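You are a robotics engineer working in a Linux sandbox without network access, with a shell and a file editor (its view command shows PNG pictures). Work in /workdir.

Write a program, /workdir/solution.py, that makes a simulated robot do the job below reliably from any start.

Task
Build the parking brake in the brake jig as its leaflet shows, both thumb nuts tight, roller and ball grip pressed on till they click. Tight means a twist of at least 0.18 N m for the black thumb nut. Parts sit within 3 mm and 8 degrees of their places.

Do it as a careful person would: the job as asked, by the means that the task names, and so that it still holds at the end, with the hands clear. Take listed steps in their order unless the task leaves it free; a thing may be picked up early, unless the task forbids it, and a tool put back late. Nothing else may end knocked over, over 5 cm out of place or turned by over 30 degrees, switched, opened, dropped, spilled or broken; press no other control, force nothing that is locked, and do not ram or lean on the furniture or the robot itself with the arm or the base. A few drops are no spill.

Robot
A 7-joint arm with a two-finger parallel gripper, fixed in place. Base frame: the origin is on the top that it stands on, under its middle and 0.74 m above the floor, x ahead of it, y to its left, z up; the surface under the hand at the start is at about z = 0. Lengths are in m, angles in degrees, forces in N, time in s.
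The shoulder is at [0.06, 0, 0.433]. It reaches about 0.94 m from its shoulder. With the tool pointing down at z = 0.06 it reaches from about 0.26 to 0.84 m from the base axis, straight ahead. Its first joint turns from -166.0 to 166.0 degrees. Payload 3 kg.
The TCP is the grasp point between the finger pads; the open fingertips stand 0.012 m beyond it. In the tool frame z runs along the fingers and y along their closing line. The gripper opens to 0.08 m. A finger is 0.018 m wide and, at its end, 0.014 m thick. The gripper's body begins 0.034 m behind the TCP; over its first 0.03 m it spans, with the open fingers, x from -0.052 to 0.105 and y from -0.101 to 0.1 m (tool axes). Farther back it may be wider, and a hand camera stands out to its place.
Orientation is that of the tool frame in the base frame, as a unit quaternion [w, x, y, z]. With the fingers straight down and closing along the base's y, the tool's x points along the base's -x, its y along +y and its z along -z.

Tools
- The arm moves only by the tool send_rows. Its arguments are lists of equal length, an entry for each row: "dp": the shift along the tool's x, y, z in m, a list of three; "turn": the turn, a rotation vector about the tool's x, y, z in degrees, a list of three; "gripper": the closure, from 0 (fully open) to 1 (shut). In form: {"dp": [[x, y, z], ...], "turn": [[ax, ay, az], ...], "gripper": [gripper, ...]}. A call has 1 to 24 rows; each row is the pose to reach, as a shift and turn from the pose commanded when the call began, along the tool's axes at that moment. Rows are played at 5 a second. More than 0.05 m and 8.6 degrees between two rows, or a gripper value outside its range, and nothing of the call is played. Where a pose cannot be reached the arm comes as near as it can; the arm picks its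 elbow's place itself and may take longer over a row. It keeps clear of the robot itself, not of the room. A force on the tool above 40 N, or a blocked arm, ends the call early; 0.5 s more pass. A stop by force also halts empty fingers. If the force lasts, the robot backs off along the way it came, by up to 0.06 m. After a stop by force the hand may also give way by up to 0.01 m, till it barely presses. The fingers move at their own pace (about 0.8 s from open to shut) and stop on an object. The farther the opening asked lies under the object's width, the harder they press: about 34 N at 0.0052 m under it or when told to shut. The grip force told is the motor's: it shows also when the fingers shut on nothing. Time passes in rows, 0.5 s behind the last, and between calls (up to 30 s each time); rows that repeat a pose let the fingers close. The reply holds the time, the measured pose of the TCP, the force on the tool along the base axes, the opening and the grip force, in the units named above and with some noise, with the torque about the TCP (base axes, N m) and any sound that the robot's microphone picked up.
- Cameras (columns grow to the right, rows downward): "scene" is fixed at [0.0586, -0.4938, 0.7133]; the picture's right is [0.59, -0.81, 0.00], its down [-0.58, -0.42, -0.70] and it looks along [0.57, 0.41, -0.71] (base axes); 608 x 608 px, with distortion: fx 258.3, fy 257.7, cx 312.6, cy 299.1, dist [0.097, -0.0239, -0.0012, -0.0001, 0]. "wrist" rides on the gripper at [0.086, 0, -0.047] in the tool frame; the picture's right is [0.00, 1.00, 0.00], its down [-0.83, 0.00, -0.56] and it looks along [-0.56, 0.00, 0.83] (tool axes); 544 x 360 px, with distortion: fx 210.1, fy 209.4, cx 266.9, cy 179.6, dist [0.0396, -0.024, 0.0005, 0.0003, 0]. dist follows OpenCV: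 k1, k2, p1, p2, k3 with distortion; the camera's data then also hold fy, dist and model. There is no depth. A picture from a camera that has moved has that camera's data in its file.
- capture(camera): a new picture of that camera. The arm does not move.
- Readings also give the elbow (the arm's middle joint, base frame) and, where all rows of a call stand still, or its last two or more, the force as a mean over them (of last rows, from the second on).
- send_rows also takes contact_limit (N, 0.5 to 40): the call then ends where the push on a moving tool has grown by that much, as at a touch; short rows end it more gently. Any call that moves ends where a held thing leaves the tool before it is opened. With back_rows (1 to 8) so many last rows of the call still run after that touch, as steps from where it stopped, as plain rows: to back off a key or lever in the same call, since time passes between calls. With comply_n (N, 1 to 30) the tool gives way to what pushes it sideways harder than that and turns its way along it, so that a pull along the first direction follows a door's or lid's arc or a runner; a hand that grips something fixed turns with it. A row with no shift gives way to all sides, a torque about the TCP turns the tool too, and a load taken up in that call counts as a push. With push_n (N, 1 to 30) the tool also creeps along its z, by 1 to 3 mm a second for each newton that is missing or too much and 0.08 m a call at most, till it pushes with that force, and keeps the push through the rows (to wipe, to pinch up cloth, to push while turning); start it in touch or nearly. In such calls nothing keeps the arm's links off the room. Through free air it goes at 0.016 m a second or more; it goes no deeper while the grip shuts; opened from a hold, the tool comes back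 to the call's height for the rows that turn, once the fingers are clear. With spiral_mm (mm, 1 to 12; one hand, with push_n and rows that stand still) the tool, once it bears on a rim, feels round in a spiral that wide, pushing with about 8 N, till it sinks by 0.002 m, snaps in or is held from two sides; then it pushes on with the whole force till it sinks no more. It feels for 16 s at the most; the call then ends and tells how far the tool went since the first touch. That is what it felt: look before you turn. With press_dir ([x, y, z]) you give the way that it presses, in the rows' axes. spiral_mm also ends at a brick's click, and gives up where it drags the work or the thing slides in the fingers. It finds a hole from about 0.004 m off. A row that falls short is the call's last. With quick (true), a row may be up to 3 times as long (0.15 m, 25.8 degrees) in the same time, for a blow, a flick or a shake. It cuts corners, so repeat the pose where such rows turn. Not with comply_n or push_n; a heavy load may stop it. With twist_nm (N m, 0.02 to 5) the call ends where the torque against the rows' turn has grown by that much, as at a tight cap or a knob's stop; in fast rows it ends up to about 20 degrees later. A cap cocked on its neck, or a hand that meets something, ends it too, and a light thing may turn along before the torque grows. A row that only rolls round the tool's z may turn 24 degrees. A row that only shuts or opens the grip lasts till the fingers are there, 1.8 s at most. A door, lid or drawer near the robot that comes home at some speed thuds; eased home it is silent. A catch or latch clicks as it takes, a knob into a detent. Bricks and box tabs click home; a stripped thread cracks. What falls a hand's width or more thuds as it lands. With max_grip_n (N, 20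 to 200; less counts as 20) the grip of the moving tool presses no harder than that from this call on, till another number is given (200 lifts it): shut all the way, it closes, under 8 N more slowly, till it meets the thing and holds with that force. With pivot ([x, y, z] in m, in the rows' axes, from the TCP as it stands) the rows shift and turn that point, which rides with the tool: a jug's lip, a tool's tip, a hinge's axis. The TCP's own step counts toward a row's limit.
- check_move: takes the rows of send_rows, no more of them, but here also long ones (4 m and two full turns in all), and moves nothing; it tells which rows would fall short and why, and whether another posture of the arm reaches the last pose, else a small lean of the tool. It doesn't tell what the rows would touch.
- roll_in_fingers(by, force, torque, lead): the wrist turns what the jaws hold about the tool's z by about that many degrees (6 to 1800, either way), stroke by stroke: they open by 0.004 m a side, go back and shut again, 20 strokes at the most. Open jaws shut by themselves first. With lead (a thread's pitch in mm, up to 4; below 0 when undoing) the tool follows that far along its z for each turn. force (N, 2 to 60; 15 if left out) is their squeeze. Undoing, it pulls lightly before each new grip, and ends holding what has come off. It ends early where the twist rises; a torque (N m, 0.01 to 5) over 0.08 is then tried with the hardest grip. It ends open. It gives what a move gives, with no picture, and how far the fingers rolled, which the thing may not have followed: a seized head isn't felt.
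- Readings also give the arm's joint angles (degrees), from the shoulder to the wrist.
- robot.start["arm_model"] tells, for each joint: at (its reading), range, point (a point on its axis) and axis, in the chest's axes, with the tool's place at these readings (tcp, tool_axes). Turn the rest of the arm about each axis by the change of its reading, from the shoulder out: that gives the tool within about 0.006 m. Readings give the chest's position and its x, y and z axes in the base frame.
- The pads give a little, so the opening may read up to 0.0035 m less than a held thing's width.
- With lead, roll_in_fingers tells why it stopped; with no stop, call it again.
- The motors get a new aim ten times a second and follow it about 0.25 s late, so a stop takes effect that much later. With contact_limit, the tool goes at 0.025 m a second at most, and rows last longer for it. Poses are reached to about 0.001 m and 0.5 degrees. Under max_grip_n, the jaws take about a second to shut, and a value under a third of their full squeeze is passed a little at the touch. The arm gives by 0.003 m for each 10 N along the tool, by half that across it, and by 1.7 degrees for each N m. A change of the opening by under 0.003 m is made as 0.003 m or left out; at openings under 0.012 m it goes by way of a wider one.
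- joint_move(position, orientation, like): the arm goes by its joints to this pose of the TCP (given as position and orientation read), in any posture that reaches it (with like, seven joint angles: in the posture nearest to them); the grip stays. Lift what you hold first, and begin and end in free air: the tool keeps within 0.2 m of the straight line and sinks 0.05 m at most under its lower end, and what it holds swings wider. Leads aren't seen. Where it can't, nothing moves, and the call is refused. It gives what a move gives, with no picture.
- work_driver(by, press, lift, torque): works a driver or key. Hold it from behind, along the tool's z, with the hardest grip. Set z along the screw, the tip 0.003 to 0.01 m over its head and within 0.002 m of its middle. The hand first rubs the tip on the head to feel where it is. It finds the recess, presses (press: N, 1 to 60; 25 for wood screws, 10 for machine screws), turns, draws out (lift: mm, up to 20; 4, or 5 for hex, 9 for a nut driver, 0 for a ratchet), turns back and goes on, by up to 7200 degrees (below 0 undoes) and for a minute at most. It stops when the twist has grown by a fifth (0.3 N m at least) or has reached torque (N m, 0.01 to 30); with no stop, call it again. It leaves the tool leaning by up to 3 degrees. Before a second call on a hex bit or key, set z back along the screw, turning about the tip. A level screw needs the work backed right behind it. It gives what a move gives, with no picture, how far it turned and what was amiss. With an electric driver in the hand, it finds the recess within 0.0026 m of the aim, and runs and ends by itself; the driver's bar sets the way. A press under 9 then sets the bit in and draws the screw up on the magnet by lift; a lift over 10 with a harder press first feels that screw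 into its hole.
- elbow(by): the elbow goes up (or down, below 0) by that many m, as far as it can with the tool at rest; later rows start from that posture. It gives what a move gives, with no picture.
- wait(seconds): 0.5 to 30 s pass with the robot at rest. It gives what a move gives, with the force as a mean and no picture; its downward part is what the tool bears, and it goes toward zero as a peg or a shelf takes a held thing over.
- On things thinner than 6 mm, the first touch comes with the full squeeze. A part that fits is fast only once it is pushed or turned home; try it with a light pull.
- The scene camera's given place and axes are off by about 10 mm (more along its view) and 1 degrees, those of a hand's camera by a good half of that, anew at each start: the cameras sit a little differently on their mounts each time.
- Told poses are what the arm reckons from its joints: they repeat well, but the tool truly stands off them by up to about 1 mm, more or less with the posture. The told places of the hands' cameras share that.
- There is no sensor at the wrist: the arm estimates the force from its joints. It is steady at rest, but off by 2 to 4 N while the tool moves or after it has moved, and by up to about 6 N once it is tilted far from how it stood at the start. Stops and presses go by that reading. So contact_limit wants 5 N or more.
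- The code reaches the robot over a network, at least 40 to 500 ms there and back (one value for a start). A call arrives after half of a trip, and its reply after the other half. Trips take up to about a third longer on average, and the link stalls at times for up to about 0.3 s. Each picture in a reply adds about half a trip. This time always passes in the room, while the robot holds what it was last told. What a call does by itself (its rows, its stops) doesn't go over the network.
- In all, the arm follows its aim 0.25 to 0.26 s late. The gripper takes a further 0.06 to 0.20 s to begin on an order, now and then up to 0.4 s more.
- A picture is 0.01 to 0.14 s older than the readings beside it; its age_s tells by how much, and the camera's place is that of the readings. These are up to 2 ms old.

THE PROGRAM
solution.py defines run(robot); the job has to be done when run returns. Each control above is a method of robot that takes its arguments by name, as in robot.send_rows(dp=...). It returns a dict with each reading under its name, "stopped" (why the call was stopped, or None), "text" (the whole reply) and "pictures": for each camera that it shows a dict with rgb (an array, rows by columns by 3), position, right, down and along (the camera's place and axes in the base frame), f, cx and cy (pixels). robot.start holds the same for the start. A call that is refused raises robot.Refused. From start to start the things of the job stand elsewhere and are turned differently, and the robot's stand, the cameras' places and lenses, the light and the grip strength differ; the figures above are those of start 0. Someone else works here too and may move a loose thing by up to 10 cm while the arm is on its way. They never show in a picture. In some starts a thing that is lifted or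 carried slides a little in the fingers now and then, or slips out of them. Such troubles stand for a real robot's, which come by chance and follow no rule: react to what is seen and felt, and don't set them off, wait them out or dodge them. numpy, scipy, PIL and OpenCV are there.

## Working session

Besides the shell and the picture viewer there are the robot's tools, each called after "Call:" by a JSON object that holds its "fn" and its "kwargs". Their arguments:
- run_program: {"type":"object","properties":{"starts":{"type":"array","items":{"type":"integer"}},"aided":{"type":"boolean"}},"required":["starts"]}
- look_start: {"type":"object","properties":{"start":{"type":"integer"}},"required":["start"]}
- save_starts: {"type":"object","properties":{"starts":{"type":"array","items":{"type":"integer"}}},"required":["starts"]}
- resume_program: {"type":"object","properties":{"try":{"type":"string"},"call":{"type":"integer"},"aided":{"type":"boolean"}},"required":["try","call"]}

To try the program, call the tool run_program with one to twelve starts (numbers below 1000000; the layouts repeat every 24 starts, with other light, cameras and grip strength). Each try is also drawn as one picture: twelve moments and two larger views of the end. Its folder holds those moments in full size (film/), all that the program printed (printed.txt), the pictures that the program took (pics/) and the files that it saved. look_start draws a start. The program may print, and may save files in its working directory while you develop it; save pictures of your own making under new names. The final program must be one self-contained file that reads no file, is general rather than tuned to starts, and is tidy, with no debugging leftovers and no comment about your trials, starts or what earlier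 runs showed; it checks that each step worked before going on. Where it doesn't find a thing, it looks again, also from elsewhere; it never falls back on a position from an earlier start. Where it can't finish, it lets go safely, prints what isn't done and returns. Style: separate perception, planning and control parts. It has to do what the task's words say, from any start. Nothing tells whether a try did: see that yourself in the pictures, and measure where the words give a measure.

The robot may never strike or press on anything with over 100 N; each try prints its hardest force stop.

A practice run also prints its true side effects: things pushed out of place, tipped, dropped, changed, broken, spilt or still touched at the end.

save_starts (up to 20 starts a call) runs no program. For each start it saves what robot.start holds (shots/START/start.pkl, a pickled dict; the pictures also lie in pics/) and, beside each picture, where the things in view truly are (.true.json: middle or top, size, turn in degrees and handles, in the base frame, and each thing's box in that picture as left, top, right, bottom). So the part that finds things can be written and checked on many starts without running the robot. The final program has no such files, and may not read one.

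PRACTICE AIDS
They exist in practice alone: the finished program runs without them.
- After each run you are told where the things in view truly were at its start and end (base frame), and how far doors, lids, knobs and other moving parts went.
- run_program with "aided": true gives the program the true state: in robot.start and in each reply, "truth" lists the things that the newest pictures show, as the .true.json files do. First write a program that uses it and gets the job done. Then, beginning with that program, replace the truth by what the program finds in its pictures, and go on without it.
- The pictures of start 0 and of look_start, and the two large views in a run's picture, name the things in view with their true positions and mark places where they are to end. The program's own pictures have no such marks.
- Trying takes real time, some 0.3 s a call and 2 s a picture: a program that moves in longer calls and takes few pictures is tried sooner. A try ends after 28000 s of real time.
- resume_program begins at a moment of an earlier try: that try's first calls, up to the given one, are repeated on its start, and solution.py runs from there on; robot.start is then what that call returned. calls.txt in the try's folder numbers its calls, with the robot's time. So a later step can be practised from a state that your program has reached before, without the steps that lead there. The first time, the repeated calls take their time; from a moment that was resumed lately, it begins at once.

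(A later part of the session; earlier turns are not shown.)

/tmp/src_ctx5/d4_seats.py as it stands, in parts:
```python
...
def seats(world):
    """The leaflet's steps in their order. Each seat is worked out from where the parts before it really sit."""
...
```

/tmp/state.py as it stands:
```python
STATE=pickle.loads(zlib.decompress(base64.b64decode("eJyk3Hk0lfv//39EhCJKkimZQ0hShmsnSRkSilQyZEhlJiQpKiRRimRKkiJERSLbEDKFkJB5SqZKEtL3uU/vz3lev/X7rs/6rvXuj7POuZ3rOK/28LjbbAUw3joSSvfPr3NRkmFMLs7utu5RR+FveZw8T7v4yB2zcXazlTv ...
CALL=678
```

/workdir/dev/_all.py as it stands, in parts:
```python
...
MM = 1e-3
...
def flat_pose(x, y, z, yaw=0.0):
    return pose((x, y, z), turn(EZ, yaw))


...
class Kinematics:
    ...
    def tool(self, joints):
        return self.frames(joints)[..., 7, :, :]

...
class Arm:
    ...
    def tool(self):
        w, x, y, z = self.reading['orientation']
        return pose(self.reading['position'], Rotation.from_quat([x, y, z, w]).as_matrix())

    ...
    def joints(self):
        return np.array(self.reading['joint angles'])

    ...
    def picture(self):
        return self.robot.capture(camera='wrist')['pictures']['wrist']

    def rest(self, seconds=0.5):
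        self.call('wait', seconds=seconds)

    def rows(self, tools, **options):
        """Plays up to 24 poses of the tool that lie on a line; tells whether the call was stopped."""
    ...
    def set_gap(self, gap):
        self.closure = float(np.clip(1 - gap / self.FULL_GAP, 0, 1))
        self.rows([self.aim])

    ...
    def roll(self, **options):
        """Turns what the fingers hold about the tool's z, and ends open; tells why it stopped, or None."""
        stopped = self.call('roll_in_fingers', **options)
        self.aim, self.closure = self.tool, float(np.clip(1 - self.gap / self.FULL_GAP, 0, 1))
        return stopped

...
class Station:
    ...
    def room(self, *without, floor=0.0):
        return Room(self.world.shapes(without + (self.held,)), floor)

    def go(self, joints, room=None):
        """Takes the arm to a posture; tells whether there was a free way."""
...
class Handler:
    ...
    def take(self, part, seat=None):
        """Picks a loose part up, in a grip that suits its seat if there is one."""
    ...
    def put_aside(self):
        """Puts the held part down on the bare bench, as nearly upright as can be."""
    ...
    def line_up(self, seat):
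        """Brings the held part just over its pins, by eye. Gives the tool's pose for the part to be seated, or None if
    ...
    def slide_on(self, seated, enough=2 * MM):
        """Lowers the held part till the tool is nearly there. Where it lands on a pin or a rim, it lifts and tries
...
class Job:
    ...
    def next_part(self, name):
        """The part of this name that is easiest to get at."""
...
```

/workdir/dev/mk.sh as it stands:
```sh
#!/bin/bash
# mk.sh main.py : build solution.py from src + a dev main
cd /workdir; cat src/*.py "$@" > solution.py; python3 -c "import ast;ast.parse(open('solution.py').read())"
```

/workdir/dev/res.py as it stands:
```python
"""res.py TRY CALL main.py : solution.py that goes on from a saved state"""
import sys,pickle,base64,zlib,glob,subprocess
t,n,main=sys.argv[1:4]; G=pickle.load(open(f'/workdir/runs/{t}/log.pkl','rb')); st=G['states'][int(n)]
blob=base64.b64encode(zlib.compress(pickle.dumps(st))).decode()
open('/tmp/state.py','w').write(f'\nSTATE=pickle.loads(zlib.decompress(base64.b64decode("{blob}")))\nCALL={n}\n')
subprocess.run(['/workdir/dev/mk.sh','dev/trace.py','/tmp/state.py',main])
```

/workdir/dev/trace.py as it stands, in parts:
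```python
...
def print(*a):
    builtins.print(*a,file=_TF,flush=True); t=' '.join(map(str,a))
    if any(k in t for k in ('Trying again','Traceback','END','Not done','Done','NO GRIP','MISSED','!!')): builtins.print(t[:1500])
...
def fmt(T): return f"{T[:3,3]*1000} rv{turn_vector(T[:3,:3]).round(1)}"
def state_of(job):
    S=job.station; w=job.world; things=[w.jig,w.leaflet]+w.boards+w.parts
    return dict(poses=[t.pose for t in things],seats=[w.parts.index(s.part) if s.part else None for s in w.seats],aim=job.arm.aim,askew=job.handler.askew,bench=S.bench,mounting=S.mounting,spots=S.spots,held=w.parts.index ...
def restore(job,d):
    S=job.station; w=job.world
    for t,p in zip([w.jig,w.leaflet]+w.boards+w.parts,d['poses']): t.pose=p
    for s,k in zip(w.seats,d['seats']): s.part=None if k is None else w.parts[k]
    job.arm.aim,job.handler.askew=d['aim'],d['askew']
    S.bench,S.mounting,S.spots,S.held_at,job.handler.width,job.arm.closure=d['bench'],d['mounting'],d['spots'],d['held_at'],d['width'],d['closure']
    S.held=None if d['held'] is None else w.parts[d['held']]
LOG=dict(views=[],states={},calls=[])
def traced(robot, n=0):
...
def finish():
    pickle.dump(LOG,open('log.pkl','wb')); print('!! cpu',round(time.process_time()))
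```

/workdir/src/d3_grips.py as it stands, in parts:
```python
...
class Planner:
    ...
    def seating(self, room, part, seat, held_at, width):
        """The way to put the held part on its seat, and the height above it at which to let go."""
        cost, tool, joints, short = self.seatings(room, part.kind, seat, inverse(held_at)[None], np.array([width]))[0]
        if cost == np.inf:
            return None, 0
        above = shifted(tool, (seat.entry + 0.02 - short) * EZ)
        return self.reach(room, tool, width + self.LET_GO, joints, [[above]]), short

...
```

```bash
cd /workdir && cat runs/017_start12/trace.txt | cut -c1-520 | tail -60; ls runs/017_start12; cat runs/017_start12/printed.txt | tail -30 | cut -c1-400
```

```text
strokes: 3
    #712 wait {'seconds': 0.5} p[412.1 290.3  72.4] F[ 0.4 -0.7 -0.6] M[ 0.05 -0.26  0.25] gap40.6 mean force: [0.43, -0.56, -0.58]
[{'name': 'studded brake mount', 'centre': [0.44, 0.308, 0.039], 'size': [0.083, 0.064, 0.05], 'yaw': 0.0, 'tilt': 0, 'foot_top_z': [0.014, 0.064]}, {'name': 'black thumb nut', 'centre': [0.768, 0.221, 0.008], 'size': [0.025, 0.025, 0.016], 'yaw': 71.0, 'tilt': 0, 'foot_top_z': [0.0, 0.016]}, {'name': 'black thumb nut', 'centre': [0.412, 0.29, 0.067], 'size': [0.025, 0.025, 0.016], 'yaw': 41.0, 'tilt': 0, 'foot_top_z': [0.059, 0.075]}]
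    #714 roll_in_fingers {'by': 1800, 'lead': 1.25, 'torque': 0.25} p[413.1 290.1  68.3] F[ 0.6  1.8 -1. ] M[-0.24 -0.23  0.18] gap39.6 mean force: [0.53, 1.87, -1.08] / fingers rolled: 920.0 / strokes: 6
ROLL None [-0.21 -0.22  2.08] [ 66.1  37.4 -17.6 135.5  52.3  13.4 113.5]
time: 1469.3
position: [0.4131, 0.2901, 0.0683]
orientation: [0.0, 0.834, 0.551, 0.002]
force: [0.6, 1.8, -1.0]
mean force: [0.53, 1.87, -1.08]
moment: [-0.24, -0.23, 0.18]
finger_gap: 0.0396
gripper_force: 0.1
joint angles: [66.1, 37.4, -17.6, 135.5, 52.3, 13.4, 113.5]
elbow: [0.1861, 0.2221, 0.6358]
chest position: [-0.0, 0.0001, 0.4329]
chest axes: [[1.0, 0.0, 0.0], [0.0, 1.0, 0.0], [0.0, 0.0, 1.0]]
fingers rolled: 920.0
strokes: 6
    #715 wait {'seconds': 0.5} p[413.1 290.1  68.3] F[ 0.6  1.8 -1.1] M[-0.24 -0.22  0.18] gap39.6 mean force: [0.57, 1.8, -1.09]
[{'name': 'studded brake mount', 'centre': [0.441, 0.308, 0.039], 'size': [0.083, 0.064, 0.05], 'yaw': -1.0, 'tilt': 0, 'foot_top_z': [0.014, 0.064]}, {'name': 'black thumb nut', 'centre': [0.768, 0.221, 0.008], 'size': [0.025, 0.025, 0.016], 'yaw': 71.0, 'tilt': 0, 'foot_top_z': [0.0, 0.016]}, {'name': 'black thumb nut', 'centre': [0.413, 0.29, 0.063], 'size': [0.025, 0.025, 0.016], 'yaw': -160.0, 'tilt': 0, 'foot_top_z': [0.055, 0.071]}]
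    #717 roll_in_fingers {'by': 1800, 'lead': 1.25, 'torque': 0.25} p[412.6 289.8  65.6] F[ 1.4  0.2 -1. ] M[-0.12 -0.05  0.28] gap39.5 mean force: [1.35, 0.28, -0.87] / fingers rolled: 890.0 / strokes: 6
ROLL None [-0.71 -0.52 -0.62] [ 63.7  37.3 -15.7 135.7  49.1  12.4 106.2]
time: 1531.4
position: [0.4126, 0.2898, 0.0656]
orientation: [0.001, 0.785, 0.619, -0.001]
force: [1.4, 0.2, -1.0]
mean force: [1.35, 0.28, -0.87]
moment: [-0.12, -0.05, 0.28]
finger_gap: 0.0395
gripper_force: 0.0
joint angles: [63.7, 37.3, -15.7, 135.7, 49.1, 12.4, 106.2]
elbow: [0.1929, 0.219, 0.636]
chest position: [-0.0, 0.0001, 0.4329]
chest axes: [[1.0, 0.0, 0.0], [0.0, 1.0, 0.0], [0.0, 0.0, 1.0]]
fingers rolled: 890.0
strokes: 6
    #718 wait {'seconds': 0.5} p[412.6 289.8  65.6] F[ 1.5  0.2 -0.9] M[-0.11 -0.04  0.28] gap39.5 mean force: [1.43, 0.18, -0.88]
[{'name': 'studded brake mount', 'centre': [0.441, 0.308, 0.039], 'size': [0.083, 0.064, 0.05], 'yaw': -2.0, 'tilt': 0, 'foot_top_z': [0.014, 0.064]}, {'name': 'black thumb nut', 'centre': [0.768, 0.221, 0.008], 'size': [0.025, 0.025, 0.016], 'yaw': 71.0, 'tilt': 0, 'foot_top_z': [0.0, 0.016]}, {'name': 'black thumb nut', 'centre': [0.413, 0.291, 0.06], 'size': [0.025, 0.025, 0.016], 'yaw': 36.0, 'tilt': 0, 'foot_top_z': [0.052, 0.068]}]
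    #720 roll_in_fingers {'by': 1800, 'lead': 1.25, 'torque': 0.25} p[412.3 292.   66.6] F[ 0.3 -0.4 -0.1] M[ 0.08 -0.05  0.29] gap39.8 mean force: [0.42, -0.76, -0.24] / fingers rolled: 447.0 / strokes: 5 / stopped: the twist at the wrist rose to the torque asked for
ROLL the twist at the wrist rose to the torque asked for [-1.01  1.68  0.38] [ 46.   34.7  -3.2 139.1  16.1   6.5  40.2]
time: 1583.4
position: [0.4123, 0.292, 0.0666]
orientation: [0.001, 0.112, 0.994, 0.0]
force: [0.3, -0.4, -0.1]
mean force: [0.42, -0.76, -0.24]
moment: [0.08, -0.05, 0.29]
finger_gap: 0.0398
gripper_force: 0.1
joint angles: [46.0, 34.7, -3.2, 139.1, 16.1, 6.5, 40.2]
elbow: [0.2348, 0.1752, 0.6457]
chest position: [-0.0, 0.0001, 0.4329]
chest axes: [[1.0, 0.0, 0.0], [0.0, 1.0, 0.0], [0.0, 0.0, 1.0]]
fingers rolled: 447.0
strokes: 5
stopped: the twist at the wrist rose to the torque asked for
    #721 wait {'seconds': 0.5} p[412.3 292.   66.6] F[ 0.2 -0.4  0. ] M[ 0.08 -0.05  0.3 ] gap39.8 mean force: [0.29, -0.38, -0.13]
[{'name': 'studded brake mount', 'centre': [0.44, 0.309, 0.039], 'size': [0.083, 0.064, 0.05], 'yaw': 0.0, 'tilt': 0, 'foot_top_z': [0.014, 0.064]}, {'name': 'black thumb nut', 'centre': [0.768, 0.221, 0.008], 'size': [0.025, 0.025, 0.016], 'yaw': 71.0, 'tilt': 0, 'foot_top_z': [0.0, 0.016]}, {'name': 'black thumb nut', 'centre': [0.412, 0.291, 0.06], 'size': [0.025, 0.025, 0.016], 'yaw': 18.0, 'tilt': 0, 'foot_top_z': [0.052, 0.068]}]
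END 722
!! cpu 13
calls.txt
film
film.png
log.pkl
pics
printed.txt
solution.py
trace.txt
END 722
!! cpu 13
```

```bash
cd /workdir && cat runs/016_start13/trace.txt | cut -c1-260 | tail -70
```

```text
  #348 t618 cpu143 find_again mount
    MISSED mount score 0.00/0.00  
    saw mount score 0.56/0.39 [-221. -104.   35.] err[1.35 1.17 4.32] tilt 0/0
    MISSED mount score 0.00/0.00  err[1.35 1.17 4.32] tilt 0/0
  #394 t682 cpu154 find_again mount
    MISSED mount score 0.00/0.00  
    saw mount score 0.57/0.38 [-221. -104.   35.] err[1.36 1.14 4.11] tilt 0/0
    MISSED mount score 0.00/0.00  err[1.36 1.14 4.11] tilt 0/0
  #439 t745 cpu165 find_again mount
    MISSED mount score 0.00/0.00  
    saw mount score 0.58/0.40 [-221. -104.   35.] err[1.26 1.05 3.88] tilt 0/0
Trying again: the mount was not found.
#484 t808 cpu176 recover 
#484 t808 cpu176 build_in mount
  #484 t808 cpu176 take mount mount
    MISSED mount score 0.00/0.00  err[1.26 1.05 3.88] tilt 0/0
  #484 t808 cpu176 find_again mount
    MISSED mount score 0.00/0.00  
    saw mount score 0.56/0.38 [-221. -104.   35.] err[1.24 1.29 4.12] tilt 0/0
    MISSED mount score 0.00/0.00  err[1.24 1.29 4.12] tilt 0/0
  #530 t872 cpu187 find_again mount
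    MISSED mount score 0.00/0.00  
    saw mount score 0.57/0.42 [-221. -104.   35.] err[1.31 1.21 3.87] tilt 0/0
    MISSED mount score 0.00/0.00  err[1.31 1.21 3.87] tilt 0/0
  #575 t937 cpu197 find_again mount
    MISSED mount score 0.00/0.00  
    saw mount score 0.57/0.37 [-221. -104.   35.] err[1.27 1.17 3.81] tilt 0/0
Trying again: the mount was not found.
#620 t1001 cpu208 recover 
#620 t1001 cpu208 build_in mount
  #620 t1001 cpu208 take mount mount
    MISSED mount score 0.00/0.00  err[1.27 1.17 3.81] tilt 0/0
  #620 t1001 cpu208 find_again mount
    MISSED mount score 0.00/0.00  
    saw mount score 0.58/0.42 [-221. -104.   35.] err[1.26 1.16 4.12] tilt 0/0
    MISSED mount score 0.00/0.00  err[1.26 1.16 4.12] tilt 0/0
  #665 t1064 cpu219 find_again mount
    MISSED mount score 0.00/0.00  
    saw mount score 0.58/0.41 [-221. -104.   35.] err[1.15 1.18 4.3 ] tilt 0/0
    MISSED mount score 0.00/0.00  err[1.15 1.18 4.3 ] tilt 0/0
  #710 t1129 cpu231 find_again mount
    MISSED mount score 0.00/0.00  
    saw mount score 0.58/0.41 [-221. -104.   35.] err[1.2  1.09 3.85] tilt 0/0
Trying again: the mount was not found.
#756 t1196 cpu243 recover 
#756 t1196 cpu243 build_in mount
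  #756 t1196 cpu243 take mount mount
    MISSED mount score 0.00/0.00  err[1.2  1.09 3.85] tilt 0/0
  #756 t1196 cpu243 find_again mount
    MISSED mount score 0.00/0.00  
    saw mount score 0.58/0.37 [-221. -104.   35.] err[1.21 1.05 4.2 ] tilt 0/0
    MISSED mount score 0.00/0.00  err[1.21 1.05 4.2 ] tilt 0/0
  #801 t1262 cpu256 find_again mount
    MISSED mount score 0.00/0.00  
    saw mount score 0.59/0.39 [-221. -104.   35.] err[1.23 1.15 4.14] tilt 0/0
    MISSED mount score 0.00/0.00  err[1.23 1.15 4.14] tilt 0/0
  #847 t1329 cpu263 find_again mount
    MISSED mount score 0.00/0.00  
    saw mount score 0.60/0.42 [-221. -104.   35.] err[1.25 1.11 3.7 ] tilt 0/0
Trying again: the mount was not found.
#892 t1390 cpu274 recover 
Traceback (most recent call last):
  File "solution.py", line 2147, in run
    job.persist(job.build_in,seat)
    ~~~~~~~~~~~^^^^^^^^^^^^^^^^^^^
  File "solution.py", line 1990, in persist
    raise Trouble('too many tries failed')
<run_path>.Trouble: too many tries failed

!! cpu 274
```

```bash
cd /workdir && cat > dev/e9.py <<'EOF'
def run(robot):
    job,spy=traced(robot,CALL); restore(job,STATE); S,H,arm=job.station,job.handler,job.arm
    def tell(*ks):
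        arm.picture(); print('   ',[(t['name'][-8:],t['centre'],t['yaw'],t['tilt']) for t in spy.truth if any(k in t['name'] for k in ks) and t['centre'][2]>.03])
    def bring(seat):
        spy.loud=False; part=job.next_part(seat.name)
        for _ in range(5):
            H.take(part,seat)
            reach,short=H.planner.seating(S.room(),part,seat,S.held_at,H.width)
            if reach and not H.askew and S.go(reach.joints): break
            H.put_aside()
        seated=H.line_up(seat); spy.loud=True; print('seated',fmt(seated),'q',arm.joints)
        return part,reach,seated
    try:
        seat=job.world.seats[10]; part,reach,seated=bring(seat)
        H.slide_on(seated,9.2*MM); tell('nut','mount')
        for _ in range(5):
            left=arm.tool[2,3]-seated[2,3]
            if left<.7*MM: break
            r=arm.roll(by=float(np.clip((left-.4*MM)/1.25/MM*360,20,1800)),lead=1.25,torque=0.08); print('ROLL',r,(arm.tool[:3,3]-seated[:3,3])*1000,arm.joints); tell('nut','mount')
            if r: break
        LOG['states'][spy.n]=state_of(job); print('STATE',spy.n)
        for stroke in range(4):
            back=arm.joints[6]+110
            while back>20:
                arm.rows([arm.aim@flat_pose(0,0,0,-20*(k+1)) for k in range(min(4,int(back//20)))]); back=arm.joints[6]+110
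            arm.set_gap(0); print('grip',arm.reading['gripper_force'],arm.joints)
            for k in range(14):
                T=arm.aim
                arm.rows([T@flat_pose(0,0,0,4),T@flat_pose(0,0,0,8),T@flat_pose(0,0,0,12)]); tell('nut','mount')
            arm.set_gap(.036); arm.rest()
        for tq in (0.2,0.3,0.5,1.0):
            r=arm.roll(by=90,torque=tq,force=60); print('ROLL',tq,r,(arm.tool[:3,3]-seated[:3,3])*1000); tell('nut','mount','cover')
        print('END',spy.n)
    except Exception:
        import traceback; print(traceback.format_exc()[-1500:])
    finish()
EOF
python3 dev/res.py 016_start12 678 dev/e9.py
```

```text
(no output)
```

Call:
{"fn": "resume_program", "kwargs": {"try": "016_start12", "call": 678, "aided": true}}

```text
start 12: the program ran to its end; ended at 1698 s after 180 calls; force stops 0; side effects: none; picture: runs/019_start12/film.png
truly, at the start (base frame, m): studded brake mount middle [0.243, 0.443, 0.025], turned 3.0 degrees; flanged bronze bush middle [0.309, 0.325, 0.007], turned -176.0 degrees; white nylon collar middle [0.558, 0.202, 0.024], turned -4.0 degrees; flanged bronze bush middle [0.318, 0.444, 0.007], turned 19.0 degrees; white nylon collar middle [0.562, 0.257, 0.024], turned -4.0 degrees; long blue brake lever middle [0.05, 0.312, 0.021], turned -51.0 degrees; silver shoe arm middle [0.44, 0.229, 0.037], turned -90.0 degrees; orange toggle link middle [0.658, 0.193, 0.022], turned -4.0 degrees; grey brake cover middle [0.662, 0.263, 0.021], turned -4.0 degrees; black thumb nut middle [0.768, 0.221, 0.008], turned 71.0 degrees; black thumb nut middle [0.347, 0.401, 0.008], turned 70.0 degrees; red ball grip middle [0.581, 0.477, 0.015], turned -157.0 degrees; fluted shoe roller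 middle [0.41, 0.122, 0.011], turned 17.0 degrees
truly, at the end (base frame, m): studded brake mount middle [0.441, 0.308, 0.039], turned -2.0 degrees; white nylon collar middle [0.412, 0.291, 0.041], turned 1.0 degrees; long blue brake lever middle [0.386, 0.313, 0.037], turned 140.0 degrees; silver shoe arm middle [0.474, 0.255, 0.048], turned -80.0 degrees; grey brake cover middle [0.44, 0.282, 0.049], turned -3.0 degrees; black thumb nut middle [0.768, 0.221, 0.008], turned 71.0 degrees; black thumb nut middle [0.468, 0.289, 0.06], turned 9.0 degrees; red ball grip middle [0.581, 0.477, 0.015], turned -157.0 degrees; fluted shoe roller middle [0.41, 0.122, 0.011], turned 17.0 degrees; second brake kitting board middle [0.634, 0.285, 0.012], turned -4.0 degrees; first brake kitting board middle [0.149, 0.252, 0.012], turned -15.0 degrees; brake leaflet middle [0.415, 0.626, 0.133], turned -2.0 degrees; gold axle spacer middle [0.905, 0.295, 0.022], turned 0.0 degrees; blue-sealed bearing middle [0.905, 0.365, 0.022], turned 0.0 degrees
END 858
!! cpu 8
```

```bash
cd /workdir; cat runs/019_start12/trace.txt | cut -c1-330 | sed 's/ *\[\([^]]*\)\] gap/[\1] gap/' | tail -150
```

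```text
    #719 send_rows {} p[466.5 288.9  69.9] F[ 1.7  0.8 -0.1] M[-0.16  0.16  0.25] gap24.7 mean force: [1.43, 0.37, -0.08] / turn: [290.0, -130.0]
grip 28.6 [  5.4  41.1  22.6 128.6 -49.6  18.4 -90.6]
    #720 send_rows {} p[466.6 289.2  69.8] F[ 1.3  1.1 -0.8] M[0.03 0.14 0.16] gap24.7 turn: [280.0, -140.0]
    [('ke mount', [0.44, 0.308, 0.039], -2.0, 0), ('humb nut', [0.467, 0.289, 0.061], 59.0, 0)]
    #722 send_rows {} p[466.7 289.2  69.8] F[ 0.6  1.5 -0.1] M[0.05 0.13 0.28] gap24.7 turn: [270.0, -150.0]
    [('ke mount', [0.44, 0.308, 0.039], -2.0, 0), ('humb nut', [0.467, 0.289, 0.06], 46.0, 0)]
    #724 send_rows {} p[466.8 289.2  69.7] F[ 1.6  0.8 -0.2] M[0.03 0.03 0.18] gap24.7 turn: [250.0, -170.0]
    [('ke mount', [0.44, 0.308, 0.039], -2.0, 0), ('humb nut', [0.467, 0.289, 0.06], 35.0, 0)]
    #726 send_rows {} p[467.  289.2  69.7] F[ 1.5  1.3 -0.8] M[-0.01  0.03  0.34] gap24.7 turn: [240.0, -180.0]
    [('ke mount', [0.44, 0.308, 0.039], -3.0, 0), ('humb nut', [0.467, 0.289, 0.06], 24.0, 0)]
    #728 send_rows {} p[467.2 288.8  69.6] F[ 1.2  1.  -0.4] M[-0.13  0.08  0.48] gap25.0 turn: [230.0, -190.0]
    [('ke mount', [0.44, 0.308, 0.039], -3.0, 0), ('humb nut', [0.467, 0.289, 0.06], 17.0, 0)]
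    #730 send_rows {} p[467.1 288.7  69.6] F[ 1.1  0.  -1.4] M[ 0.06 -0.11  0.45] gap25.2 turn: [220.0, -200.0]
    [('ke mount', [0.44, 0.308, 0.039], -3.0, 0), ('humb nut', [0.467, 0.289, 0.06], 17.0, 0)]
    #732 send_rows {} p[466.8 288.3  70.2] F[ 2.4 -0.8 -0.4] M[0.05 0.06 0.32] gap24.7 turn: [210.0, -210.0]
    [('ke mount', [0.44, 0.308, 0.039], -3.0, 0), ('humb nut', [0.467, 0.289, 0.06], 17.0, 0)]
    #734 send_rows {} p[466.8 288.5  70.5] F[ 1.5  0.4 -1.8] M[ 0.03 -0.03  0.32] gap25.1 turn: [190.0, -230.0]
    [('ke mount', [0.44, 0.308, 0.039], -3.0, 0), ('humb nut', [0.467, 0.289, 0.06], 17.0, 0)]
    #736 send_rows {} p[466.8 288.5  70.4] F[ 1.5  0.8 -0.8] M[0.04 0.08 0.24] gap25.0 turn: [180.0, -240.0]
    [('ke mount', [0.44, 0.308, 0.039], -3.0, 0), ('humb nut', [0.467, 0.289, 0.06], 17.0, 0)]
    #738 send_rows {} p[466.9 288.7  70.4] F[ 0.6  0.9 -1.2] M[-0.16 -0.14  0.26] gap25.0 turn: [170.0, -250.0]
    [('ke mount', [0.44, 0.308, 0.039], -3.0, 0), ('humb nut', [0.467, 0.289, 0.06], 17.0, 0)]
    #740 send_rows {} p[466.8 288.8  70.4] F[ 1.5  0.7 -0.8] M[-0.07  0.15  0.21] gap25.2 turn: [160.0, -260.0]
    [('ke mount', [0.44, 0.308, 0.039], -3.0, 0), ('humb nut', [0.467, 0.289, 0.06], 16.0, 0)]
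    #742 send_rows {} p[466.4 288.7  70.4] F[ 2.3  1.4 -2.5] M[-0.03  0.12  0.42] gap24.7 turn: [150.0, -270.0]
    [('ke mount', [0.44, 0.308, 0.039], -3.0, 0), ('humb nut', [0.467, 0.289, 0.06], 16.0, 0)]
    #744 send_rows {} p[466.2 288.6  70.3] F[ 1.5  0.4 -1. ] M[-0.11 -0.19  0.41] gap25.2 turn: [130.0, -290.0]
    [('ke mount', [0.44, 0.308, 0.039], -3.0, 0), ('humb nut', [0.467, 0.289, 0.06], 16.0, 0)]
    #746 send_rows {} p[466.3 288.8  70.3] F[ 1.3 -0.4 -1.3] M[0.08 0.11 0.15] gap25.0 turn: [120.0, -300.0]
    [('ke mount', [0.44, 0.308, 0.039], -2.0, 0), ('humb nut', [0.467, 0.289, 0.06], 16.0, 0)]
    #748 send_rows {} p[466.3 288.8  70.2] F[ 1.3 -0.7 -1.4] M[0.1  0.1  0.14] gap36.0 mean force: [1.32, -0.55, -1.38] / turn: [120.0, -300.0]
    #749 wait {'seconds': 0.5} p[466.2 288.8  70.3] F[ 1.3 -0.7 -1.4] M[0.09 0.1  0.14] gap36.0 mean force: [1.35, -0.66, -1.4]
    #750 send_rows {} p[466.7 288.6  70.4] F[ 1.1  0.  -0.6] M[0.   0.04 0.23] gap36.0 turn: [200.0, -220.0]
    #751 send_rows {} p[465.9 288.4  69.9] F[ 1.4 -0.7 -0.3] M[0.15 0.05 0.16] gap36.0 turn: [280.0, -140.0]
    #752 send_rows {} p[466.7 288.2  69.9] F[ 0.2 -0.4 -0.9] M[ 0.06 -0.27  0.25] gap36.0 turn: [300.0, -120.0]
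    #753 send_rows {} p[466.6 288.6  69.9] F[ 0.3  1.8 -0.6] M[-0.04 -0.22  0.28] gap25.0 mean force: [0.4, 0.92, -0.54] / turn: [300.0, -120.0]
grip 27.9 [  2.7  42.   24.9 128.2 -53.2  19.8 -99.9]
    #754 send_rows {} p[466.1 289.   69.8] F[ 0.8  0.7 -0.3] M[ 0.09 -0.03  0.53] gap24.8 turn: [290.0, -130.0]
    [('ke mount', [0.44, 0.308, 0.039], -3.0, 0), ('humb nut', [0.467, 0.289, 0.06], 16.0, 0)]
    #756 send_rows {} p[466.6 288.9  69.8] F[ 0.8  1.2 -2.4] M[-0.05 -0.16  0.43] gap25.4 turn: [280.0, -140.0]
    [('ke mount', [0.44, 0.308, 0.039], -3.0, 0), ('humb nut', [0.467, 0.289, 0.06], 15.0, 0)]
    #758 send_rows {} p[466.9 288.8  69.9] F[ 1.3  0.2 -1.1] M[-0.01 -0.12  0.16] gap24.7 turn: [270.0, -150.0]
    [('ke mount', [0.44, 0.308, 0.039], -2.0, 0), ('humb nut', [0.467, 0.289, 0.06], 15.0, 0)]
    #760 send_rows {} p[466.8 288.7  69.9] F[ 2.   2.6 -2.1] M[ 0.05 -0.01  0.39] gap25.2 turn: [250.0, -170.0]
    [('ke mount', [0.44, 0.308, 0.039], -3.0, 0), ('humb nut', [0.467, 0.289, 0.06], 15.0, 0)]
    #762 send_rows {} p[467.  288.5  69.8] F[ 3.3  1.2 -0.9] M[-0.09 -0.05  0.14] gap25.1 turn: [240.0, -180.0]
    [('ke mount', [0.44, 0.308, 0.039], -2.0, 0), ('humb nut', [0.467, 0.289, 0.06], 15.0, 0)]
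    #764 send_rows {} p[466.9 288.4  69.5] F[ 3.1 -1.3  0.1] M[-0.04 -0.02  0.54] gap24.7 turn: [230.0, -190.0]
    [('ke mount', [0.439, 0.308, 0.039], -3.0, 0), ('humb nut', [0.467, 0.289, 0.06], 15.0, 0)]
    #766 send_rows {} p[466.8 288.9  69.5] F[ 1.6  1.4 -1.3] M[ 0.08 -0.03  0.33] gap25.4 turn: [220.0, -200.0]
    [('ke mount', [0.439, 0.308, 0.039], -3.0, 0), ('humb nut', [0.467, 0.289, 0.06], 15.0, 0)]
    #768 send_rows {} p[466.7 288.6  69.4] F[ 0.5 -2.  -1.6] M[0.26 0.08 0.2 ] gap24.7 turn: [210.0, -210.0]
    [('ke mount', [0.439, 0.308, 0.039], -2.0, 0), ('humb nut', [0.467, 0.289, 0.06], 15.0, 0)]
    #770 send_rows {} p[466.7 288.8  69.4] F[ 0.9 -0.4 -0.7] M[-0.01  0.11  0.42] gap25.1 turn: [190.0, -230.0]
    [('ke mount', [0.44, 0.308, 0.039], -3.0, 0), ('humb nut', [0.467, 0.289, 0.06], 14.0, 0)]
    #772 send_rows {} p[466.6 288.6  69.3] F[ 0.5  0.2 -1.7] M[0.06 0.13 0.32] gap25.1 turn: [180.0, -240.0]
    [('ke mount', [0.439, 0.308, 0.039], -3.0, 0), ('humb nut', [0.467, 0.289, 0.06], 14.0, 0)]
    #774 send_rows {} p[466.7 288.8  69.4] F[ 0.5  0.5 -0.3] M[0.05 0.   0.59] gap24.7 turn: [170.0, -250.0]
    [('ke mount', [0.44, 0.308, 0.039], -3.0, 0), ('humb nut', [0.467, 0.289, 0.06], 14.0, 0)]
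    #776 send_rows {} p[466.7 288.9  69.4] F[ 1.7 -0.1 -1.3] M[ 0.01 -0.04  0.37] gap25.4 turn: [160.0, -260.0]
    [('ke mount', [0.44, 0.308, 0.039], -3.0, 0), ('humb nut', [0.467, 0.289, 0.06], 14.0, 0)]
    #778 send_rows {} p[466.7 288.9  69.4] F[ 0.8  0.5 -1.4] M[-0.14 -0.04  0.18] gap24.7 turn: [150.0, -270.0]
    [('ke mount', [0.439, 0.308, 0.039], -2.0, 0), ('humb nut', [0.467, 0.289, 0.06], 14.0, 0)]
    #780 send_rows {} p[466.7 288.9  69.4] F[ 0.   1.1 -1.1] M[-0.22 -0.03  0.53] gap25.1 turn: [130.0, -290.0]
    [('ke mount', [0.44, 0.308, 0.039], -3.0, 0), ('humb nut', [0.467, 0.289, 0.06], 13.0, 0)]
    #782 send_rows {} p[466.7 288.9  69.4] F[ 0.6  0.9 -0.4] M[-0.22  0.01  0.23] gap36.1 mean force: [0.42, 0.84, -0.69] / turn: [130.0, -290.0]
    #783 wait {'seconds': 0.5} p[466.7 288.9  69.4] F[ 0.6  0.8 -0.4] M[-0.21  0.01  0.22] gap36.1 mean force: [0.57, 0.8, -0.4]
    #784 send_rows {} p[466.5 288.5  69.4] F[ 0.7 -0.3 -0.2] M[ 0.04 -0.02  0.26] gap36.1 turn: [210.0, -210.0]
    #785 send_rows {} p[466.4 288.3  69.6] F[ 0.2 -0.1  0.4] M[0.01 0.08 0.31] gap36.1 turn: [290.0, -130.0]
    #786 send_rows {} p[466.7 288.6  69.8] F[ 2.4  0.6 -0.1] M[-0.02  0.12  0.35] gap24.7 mean force: [2.17, 0.68, 0.04] / turn: [290.0, -130.0]
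grip 28.3 [  3.6  41.7  24.1 128.3 -52.3  19.3 -92.7]
    #787 send_rows {} p[466.2 289.1  69.9] F[ 1.   3.8 -1.1] M[-0.04 -0.11  0.52] gap25.2 turn: [280.0, -140.0]
    [('ke mount', [0.44, 0.308, 0.039], -3.0, 0), ('humb nut', [0.467, 0.289, 0.06], 13.0, 0)]
    #789 send_rows {} p[466.7 288.8  69.9] F[ 2.6  1.1 -0.6] M[0.04 0.16 0.17] gap25.1 turn: [270.0, -150.0]
    [('ke mount', [0.44, 0.308, 0.039], -2.0, 0), ('humb nut', [0.467, 0.289, 0.06], 13.0, 0)]
    #791 send_rows {} p[466.6 288.8  69.8] F[ 1.4  1.3 -2. ] M[-0.05  0.1   0.59] gap24.7 turn: [260.0, -160.0]
    [('ke mount', [0.44, 0.308, 0.039], -3.0, 0), ('humb nut', [0.467, 0.289, 0.06], 13.0, 0)]
    #793 send_rows {} p[466.8 288.8  69.7] F[ 0.9  0.7 -1. ] M[0.01 0.06 0.29] gap25.4 turn: [250.0, -170.0]
    [('ke mount', [0.44, 0.308, 0.039], -3.0, 0), ('humb nut', [0.467, 0.289, 0.06], 13.0, 0)]
    #795 send_rows {} p[466.9 288.4  69.7] F[ 2.4  1.8 -1. ] M[ 0.09 -0.15  0.16] gap24.7 turn: [230.0, -190.0]
    [('ke mount', [0.44, 0.308, 0.039], -2.0, 0), ('humb nut', [0.467, 0.289, 0.06], 13.0, 0)]
    #797 send_rows {} p[466.8 288.3  69.5] F[ 2.   0.3 -1.1] M[-0.08 -0.1   0.4 ] gap25.2 turn: [220.0, -200.0]
    [('ke mount', [0.44, 0.308, 0.039], -3.0, 0), ('humb nut', [0.467, 0.289, 0.06], 12.0, 0)]
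    #799 send_rows {} p[466.7 288.5  69.6] F[ 2.3  1.5 -0.9] M[-0.26  0.12  0.23] gap25.1 turn: [210.0, -210.0]
    [('ke mount', [0.44, 0.308, 0.039], -3.0, 0), ('humb nut', [0.467, 0.289, 0.06], 12.0, 0)]
    #801 send_rows {} p[466.6 288.6  69.6] F[ 1.4 -0.1 -1.3] M[0.01 0.02 0.43] gap24.7 turn: [200.0, -220.0]
    [('ke mount', [0.44, 0.308, 0.039], -3.0, 0), ('humb nut', [0.467, 0.289, 0.06], 12.0, 0)]
    #803 send_rows {} p[466.5 288.4  69.6] F[ 2.  -0.6 -0.7] M[0.06 0.13 0.58] gap25.4 turn: [190.0, -230.0]
    [('ke mount', [0.44, 0.308, 0.039], -3.0, 0), ('humb nut', [0.467, 0.289, 0.06], 12.0, 0)]
    #805 send_rows {} p[466.3 288.4  69.6] F[ 0.6  0.4 -1.7] M[-0.02 -0.07  0.15] gap24.7 turn: [170.0, -250.0]
    [('ke mount', [0.44, 0.308, 0.039], -2.0, 0), ('humb nut', [0.467, 0.289, 0.06], 12.0, 0)]
    #807 send_rows {} p[466.2 288.4  69.6] F[-0.2  0.3 -1.3] M[0.05 0.08 0.47] gap25.1 turn: [160.0, -260.0]
    [('ke mount', [0.44, 0.308, 0.039], -3.0, 0), ('humb nut', [0.467, 0.289, 0.06], 12.0, 0)]
    #809 send_rows {} p[466.3 288.6  69.5] F[-1.3  1.6 -0.5] M[-0.01  0.13  0.42] gap25.2 turn: [150.0, -270.0]
    [('ke mount', [0.44, 0.308, 0.039], -3.0, 0), ('humb nut', [0.467, 0.289, 0.06], 12.0, 0)]
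    #811 send_rows {} p[466.2 288.7  69.6] F[0.2 1.1 0.3] M[-0.14 -0.19  0.43] gap24.7 turn: [140.0, -280.0]
    [('ke mount', [0.44, 0.308, 0.039], -3.0, 0), ('humb nut', [0.467, 0.289, 0.06], 12.0, 0)]
    #813 send_rows {} p[466.4 288.9  69.6] F[ 1.4  0.5 -1.5] M[0.16 0.05 0.24] gap25.4 turn: [130.0, -290.0]
    [('ke mount', [0.44, 0.308, 0.039], -3.0, 0), ('humb nut', [0.467, 0.289, 0.06], 11.0, 0)]
    #815 send_rows {} p[466.4 288.8  69.5] F[ 1.2 -0.1 -1.4] M[0.16 0.01 0.1 ] gap36.3 mean force: [1.32, 0.09, -1.43] / turn: [130.0, -290.0]
    #816 wait {'seconds': 0.5} p[466.4 288.9  69.6] F[ 1.2  0.  -1.4] M[0.15 0.03 0.09] gap36.3 mean force: [1.29, -0.05, -1.43]
    #817 send_rows {} p[466.5 288.6  69.9] F[ 0.3 -0.4 -0.3] M[ 0.01 -0.21  0.27] gap36.3 turn: [210.0, -210.0]
    #818 send_rows {} p[466.2 288.6  69.6] F[ 0.9  0.1 -1.1] M[ 0.   -0.03  0.27] gap36.3 turn: [290.0, -130.0]
    #819 send_rows {} p[466.6 288.5  69.9] F[ 0.7  0.7 -1.5] M[ 0.02 -0.02  0.23] gap36.3 turn: [310.0, -110.0]
    #820 send_rows {} p[466.7 288.8  70.2] F[ 1.4  1.5 -1. ] M[-0.03  0.08  0.26] gap25.4 mean force: [1.14, 1.33, -1.33] / turn: [310.0, -110.0]
grip 27.6 [   1.8   42.3   25.9  127.9  -54.5   20.8 -103.3]
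    #821 send_rows {} p[466.5 289.2  70. ] F[ 0.4  0.5 -0.8] M[0.08 0.19 0.15] gap24.8 turn: [290.0, -130.0]
    [('ke mount', [0.44, 0.308, 0.039], -2.0, 0), ('humb nut', [0.467, 0.289, 0.06], 11.0, 0)]
    #823 send_rows {} p[466.2 289.2  70.1] F[ 2.4  0.2 -1.1] M[0.21 0.04 0.41] gap25.1 turn: [280.0, -140.0]
    [('ke mount', [0.44, 0.308, 0.039], -3.0, 0), ('humb nut', [0.467, 0.289, 0.06], 11.0, 0)]
    #825 send_rows {} p[466.4 289.   70.2] F[ 2.1  2.7 -0.6] M[0.01 0.1  0.34] gap25.2 turn: [270.0, -150.0]
    [('ke mount', [0.44, 0.308, 0.039], -3.0, 0), ('humb nut', [0.467, 0.288, 0.06], 11.0, 0)]
    #827 send_rows {} p[466.8 288.6  70.1] F[ 3.4  1.2 -1.2] M[-0.07 -0.04  0.37] gap24.7 turn: [260.0, -160.0]
    [('ke mount', [0.44, 0.308, 0.039], -3.0, 0), ('humb nut', [0.467, 0.289, 0.06], 11.0, 0)]
    #829 send_rows {} p[466.8 288.9  70. ] F[ 2.   0.9 -0.3] M[-0.06  0.21  0.3 ] gap25.4 turn: [250.0, -170.0]
    [('ke mount', [0.44, 0.308, 0.039], -3.0, 0), ('humb nut', [0.467, 0.289, 0.06], 11.0, 0)]
    #831 send_rows {} p[466.9 288.8  69.9] F[2.3 0.6 0. ] M[-0.12  0.19  0.28] gap24.8 turn: [230.0, -190.0]
    [('ke mount', [0.44, 0.308, 0.039], -2.0, 0), ('humb nut', [0.467, 0.289, 0.06], 11.0, 0)]
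    #833 send_rows {} p[466.8 288.6  69.9] F[ 0.5 -0.5  0.3] M[ 0.06 -0.09  0.51] gap25.0 turn: [220.0, -200.0]
    [('ke mount', [0.44, 0.308, 0.039], -3.0, 0), ('humb nut', [0.467, 0.289, 0.06], 11.0, 0)]
    #835 send_rows {} p[466.7 289.1  69.9] F[ 1.2  0.1 -1.1] M[-0.1  -0.05  0.39] gap25.2 turn: [210.0, -210.0]
    [('ke mount', [0.44, 0.308, 0.039], -3.0, 0), ('humb nut', [0.467, 0.289, 0.06], 10.0, 0)]
    #837 send_rows {} p[466.5 288.3  69.8] F[ 0.6 -0.3  0.7] M[-0.02 -0.06  0.34] gap24.7 turn: [200.0, -220.0]
    [('ke mount', [0.44, 0.308, 0.039], -3.0, 0), ('humb nut', [0.467, 0.289, 0.06], 10.0, 0)]
    #839 send_rows {} p[466.4 288.5  69.8] F[ 0.5  0.2 -1.1] M[-0.12 -0.01  0.37] gap25.4 turn: [190.0, -230.0]
    [('ke mount', [0.44, 0.308, 0.039], -3.0, 0), ('humb nut', [0.467, 0.289, 0.06], 10.0, 0)]
    #841 send_rows {} p[466.4 288.7  69.8] F[ 0.2 -0.6 -0.4] M[ 0.02 -0.16  0.24] gap25.0 turn: [170.0, -250.0]
    [('ke mount', [0.44, 0.308, 0.039], -2.0, 0), ('humb nut', [0.467, 0.289, 0.06], 10.0, 0)]
    #843 send_rows {} p[466.4 288.8  69.7] F[-0.4  0.  -0.2] M[ 0.03 -0.02  0.43] gap25.0 turn: [160.0, -260.0]
    [('ke mount', [0.44, 0.308, 0.039], -3.0, 0), ('humb nut', [0.467, 0.289, 0.06], 10.0, 0)]
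    #845 send_rows {} p[466.4 288.9  69.7] F[ 1.1  1.7 -0.8] M[0.03 0.12 0.37] gap25.2 turn: [150.0, -270.0]
    [('ke mount', [0.44, 0.308, 0.039], -3.0, 0), ('humb nut', [0.467, 0.289, 0.06], 10.0, 0)]
    #847 send_rows {} p[466.2 289.   69.7] F[-0.3 -0.6  0. ] M[-0.06 -0.07  0.39] gap24.7 turn: [140.0, -280.0]
    [('ke mount', [0.44, 0.308, 0.039], -3.0, 0), ('humb nut', [0.467, 0.289, 0.06], 10.0, 0)]
    #849 send_rows {} p[466.2 288.9  69.7] F[ 0.6 -1.1 -0.8] M[0.03 0.01 0.2 ] gap35.7 mean force: [0.31, -0.89, -0.5] / turn: [140.0, -280.0]
    #850 wait {'seconds': 0.5} p[466.2 289.   69.7] F[ 0.6 -1.  -0.9] M[0.02 0.   0.2 ] gap35.7 mean force: [0.62, -1.07, -0.81]
    #851 roll_in_fingers {'by': 90, 'torque': 0.2, 'force': 60} p[466.3 288.7  69.6] F[ 1.4  0.7 -0.2] M[0.   0.04 0.  ] gap38.7 mean force: [1.42, 0.73, -0.17] / fingers rolled: 1.0 / strokes: 2 / stopped: the twist at the wrist rose to the torque asked for
ROLL 0.2 the twist at the wrist rose to the torque asked for [-2.65 -2.   -0.17]
    [('ke mount', [0.44, 0.308, 0.039], -2.0, 0), ('ke cover', [0.439, 0.282, 0.049], -3.0, 0), ('humb nut', [0.467, 0.289, 0.06], 10.0, 0)]
    #853 roll_in_fingers {'by': 90, 'torque': 0.3, 'force': 60} p[466.4 289.2  69.6] F[ 0.9 -0.2 -1.6] M[0.   0.06 0.14] gap38.7 mean force: [1.0, -0.17, -1.51] / fingers rolled: 29.0 / strokes: 2 / stopped: the twist at the wrist rose to the torque asked for
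ROLL 0.3 the twist at the wrist rose to the torque asked for [-2.55 -1.5  -0.17]
    [('ke mount', [0.44, 0.308, 0.039], -2.0, 0), ('ke cover', [0.439, 0.282, 0.049], -3.0, 0), ('humb nut', [0.467, 0.289, 0.06], 10.0, 0)]
    #855 roll_in_fingers {'by': 90, 'torque': 0.5, 'force': 60} p[467.6 290.1  69.7] F[ 0.2 -1.  -2.2] M[ 0.18 -0.13  0.18] gap38.7 mean force: [0.3, -1.2, -2.13] / fingers rolled: 90.0 / strokes: 2
ROLL 0.5 None [-1.35 -0.6  -0.07]
    [('ke mount', [0.44, 0.308, 0.039], -2.0, 0), ('ke cover', [0.438, 0.282, 0.049], -3.0, 0), ('humb nut', [0.467, 0.289, 0.06], 9.0, 0)]
    #857 roll_in_fingers {'by': 90, 'torque': 1.0, 'force': 60} p[467.9 289.3  69.5] F[ 2.2  0.  -0.6] M[0.03 0.03 0.12] gap38.7 mean force: [2.16, -0.12, -0.63] / fingers rolled: 90.0 / strokes: 2
ROLL 1.0 None [-1.05 -1.4  -0.27]
    [('ke mount', [0.441, 0.308, 0.039], -2.0, 0), ('ke cover', [0.44, 0.282, 0.049], -3.0, 0), ('humb nut', [0.468, 0.289, 0.06], 9.0, 0)]
END 858
!! cpu 8
```

```bash
cd /workdir && cat runs/019_start12/trace.txt | cut -c1-330 | head -42
```

```text
#678 t1327 cpu4 take thumb nut thumb nut
    saw thumb nut score 0.72/0.57 [-73. 116.   7.] err[ 0.7   0.31 -0.88] tilt 0/0
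    grip lean 0 ways 1 w 25.6 cost 0.2 q[ 58.  37.   1. 127.  -3.  16. -49.]
    sight [ 0.25  0.04 -0.03] err[ 0.96  0.34 -0.91] tilt 0/0
    #699 in hand share 0.54 moved [-0.02 -0.16 -0.42] rv[ 0. -0. -0.] gap 25.2
    #703 in hand share 0.50 moved [-0.01  0.05  0.05] rv[ 0. -0. -0.] gap 25.2
      view off [ 0.06 -0.05  0.45] rv[-0.07 -0.22 -0.01] mount[0.68 0.93]0.1 lever[0.51 0.46]-0.1 shoe [0.4  0.59]0.0
    #706 in hand share 0.42 moved [-0.01  0.06  0.03] rv[ 0. -0.  0.] gap 25.2
      view off [ 0.1  -0.32  0.3 ] rv[-0.04 -0.15 -0.02] mount[0.62 1.04]-0.4 lever[0.42 0.48]-0.0 shoe [-0.04  0.79]-0.1
seated [468.95 290.7   69.77] rv[-119.3  134.8   -0.2] q [ 33.9  34.5   1.1 132.6  -3.2  12.6 -45.2]
    #707 send_rows {} p[469.1 290.4  83.9] F[ 0.4  0.1 -1.2] M[-0.01 -0.17  0.35] gap25.2 turn: [210.0, -210.0]
    #708 send_rows {'contact_limit': 7} p[469.  290.7  76.7] F[ 1.4  0.6 -0.8] M[-0.07 -0.01  0.21] gap25.2 turn: [210.0, -210.0] / stopped in row 6: touch's line, as far along as the tool got
    slide_on True off [ 0.05 -0.    6.93] F[ 1.4  0.6 -0.8]
    [('ke mount', [0.441, 0.308, 0.039], 0.0, 0), ('humb nut', [0.469, 0.29, 0.068], 43.0, 0)]
    #710 roll_in_fingers {'by': 1800.0, 'lead': 1.25, 'torque': 0.08} p[467.4 289.3  72.6] F[ 1.5 -1.4 -0.2] M[0.23 0.15 0.04] gap40.2 mean force: [1.45, -1.16, -0.07] / fingers rolled: 1090.0 / strokes: 7
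ROLL None [-1.55 -1.4   2.83] [ 61.9  39.7 -20.  128.9  45.4  18.3 110.4]
    [('ke mount', [0.44, 0.308, 0.039], -2.0, 0), ('humb nut', [0.467, 0.289, 0.064], 35.0, 0)]
    #712 roll_in_fingers {'by': 698.448813096579, 'lead': 1.25, 'torque': 0.08} p[468.  290.2  71.4] F[ 0.4  0.4 -1.5] M[-0.11 -0.13  0.22] gap39.8 mean force: [0.43, 0.54, -1.47] / fingers rolled: 698.0 / strokes: 7
ROLL None [-0.95 -0.5   1.63] [ 55.1  38.4 -14.1 129.8  37.4  15.2  93.4]
    [('ke mount', [0.441, 0.308, 0.039], -2.0, 0), ('humb nut', [0.468, 0.289, 0.062], 64.0, 0)]
    #714 roll_in_fingers {'by': 352.8488130965812, 'lead': 1.25, 'torque': 0.08} p[467.  288.9  70.1] F[ 0.1  0.  -0.7] M[-0.06 -0.1   0.26] gap38.7 mean force: [0.28, 0.43, -0.72] / fingers rolled: 353.0 / strokes: 3
ROLL None [-1.95 -1.8   0.33] [ 53.1  38.2 -12.4 130.3  35.2  14.   87.9]
    [('ke mount', [0.44, 0.308, 0.039], -2.0, 0), ('humb nut', [0.467, 0.289, 0.061], 71.0, 0)]
STATE 715
    #716 send_rows {} p[466.2 288.3  69.9] F[ 0.  -0.5 -0.7] M[-0.07 -0.04  0.15] gap38.7 turn: [130.0, -290.0]
    #717 send_rows {} p[466.8 289.2  69.6] F[ 0.8  0.5 -1.2] M[-0.19 -0.04  0.36] gap38.7 turn: [210.0, -210.0]
    #718 send_rows {} p[466.3 289.   69.8] F[ 1.3  0.8 -0.1] M[-0.17  0.12  0.25] gap38.7 turn: [290.0, -130.0]
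    #719 send_rows {} p[466.5 288.9  69.9] F[ 1.7  0.8 -0.1] M[-0.16  0.16  0.25] gap24.7 mean force: [1.43, 0.37, -0.08] / turn: [290.0, -130.0]
grip 28.6 [  5.4  41.1  22.6 128.6 -49.6  18.4 -90.6]
    #720 send_rows {} p[466.6 289.2  69.8] F[ 1.3  1.1 -0.8] M[0.03 0.14 0.16] gap24.7 turn: [280.0, -140.0]
    [('ke mount', [0.44, 0.308, 0.039], -2.0, 0), ('humb nut', [0.467, 0.289, 0.061], 59.0, 0)]
    #722 send_rows {} p[466.7 289.2  69.8] F[ 0.6  1.5 -0.1] M[0.05 0.13 0.28] gap24.7 turn: [270.0, -150.0]
    [('ke mount', [0.44, 0.308, 0.039], -2.0, 0), ('humb nut', [0.467, 0.289, 0.06], 46.0, 0)]
    #724 send_rows {} p[466.8 289.2  69.7] F[ 1.6  0.8 -0.2] M[0.03 0.03 0.18] gap24.7 turn: [250.0, -170.0]
    [('ke mount', [0.44, 0.308, 0.039], -2.0, 0), ('humb nut', [0.467, 0.289, 0.06], 35.0, 0)]
    #726 send_rows {} p[467.  289.2  69.7] F[ 1.5  1.3 -0.8] M[-0.01  0.03  0.34] gap24.7 turn: [240.0, -180.0]
    [('ke mount', [0.44, 0.308, 0.039], -3.0, 0), ('humb nut', [0.467, 0.289, 0.06], 24.0, 0)]
    #728 send_rows {} p[467.2 288.8  69.6] F[ 1.2  1.  -0.4] M[-0.13  0.08  0.48] gap25.0 turn: [230.0, -190.0]
    [('ke mount', [0.44, 0.308, 0.039], -3.0, 0), ('humb nut', [0.467, 0.289, 0.06], 17.0, 0)]
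    #730 send_rows {} p[467.1 288.7  69.6] F[ 1.1  0.  -1.4] M[ 0.06 -0.11  0.45] gap25.2 turn: [220.0, -200.0]
    [('ke mount', [0.44, 0.308, 0.039], -3.0, 0), ('humb nut', [0.467, 0.289, 0.06], 17.0, 0)]
    #732 send_rows {} p[466.8 288.3  70.2] F[ 2.4 -0.8 -0.4] M[0.05 0.06 0.32] gap24.7 turn: [210.0, -210.0]
```

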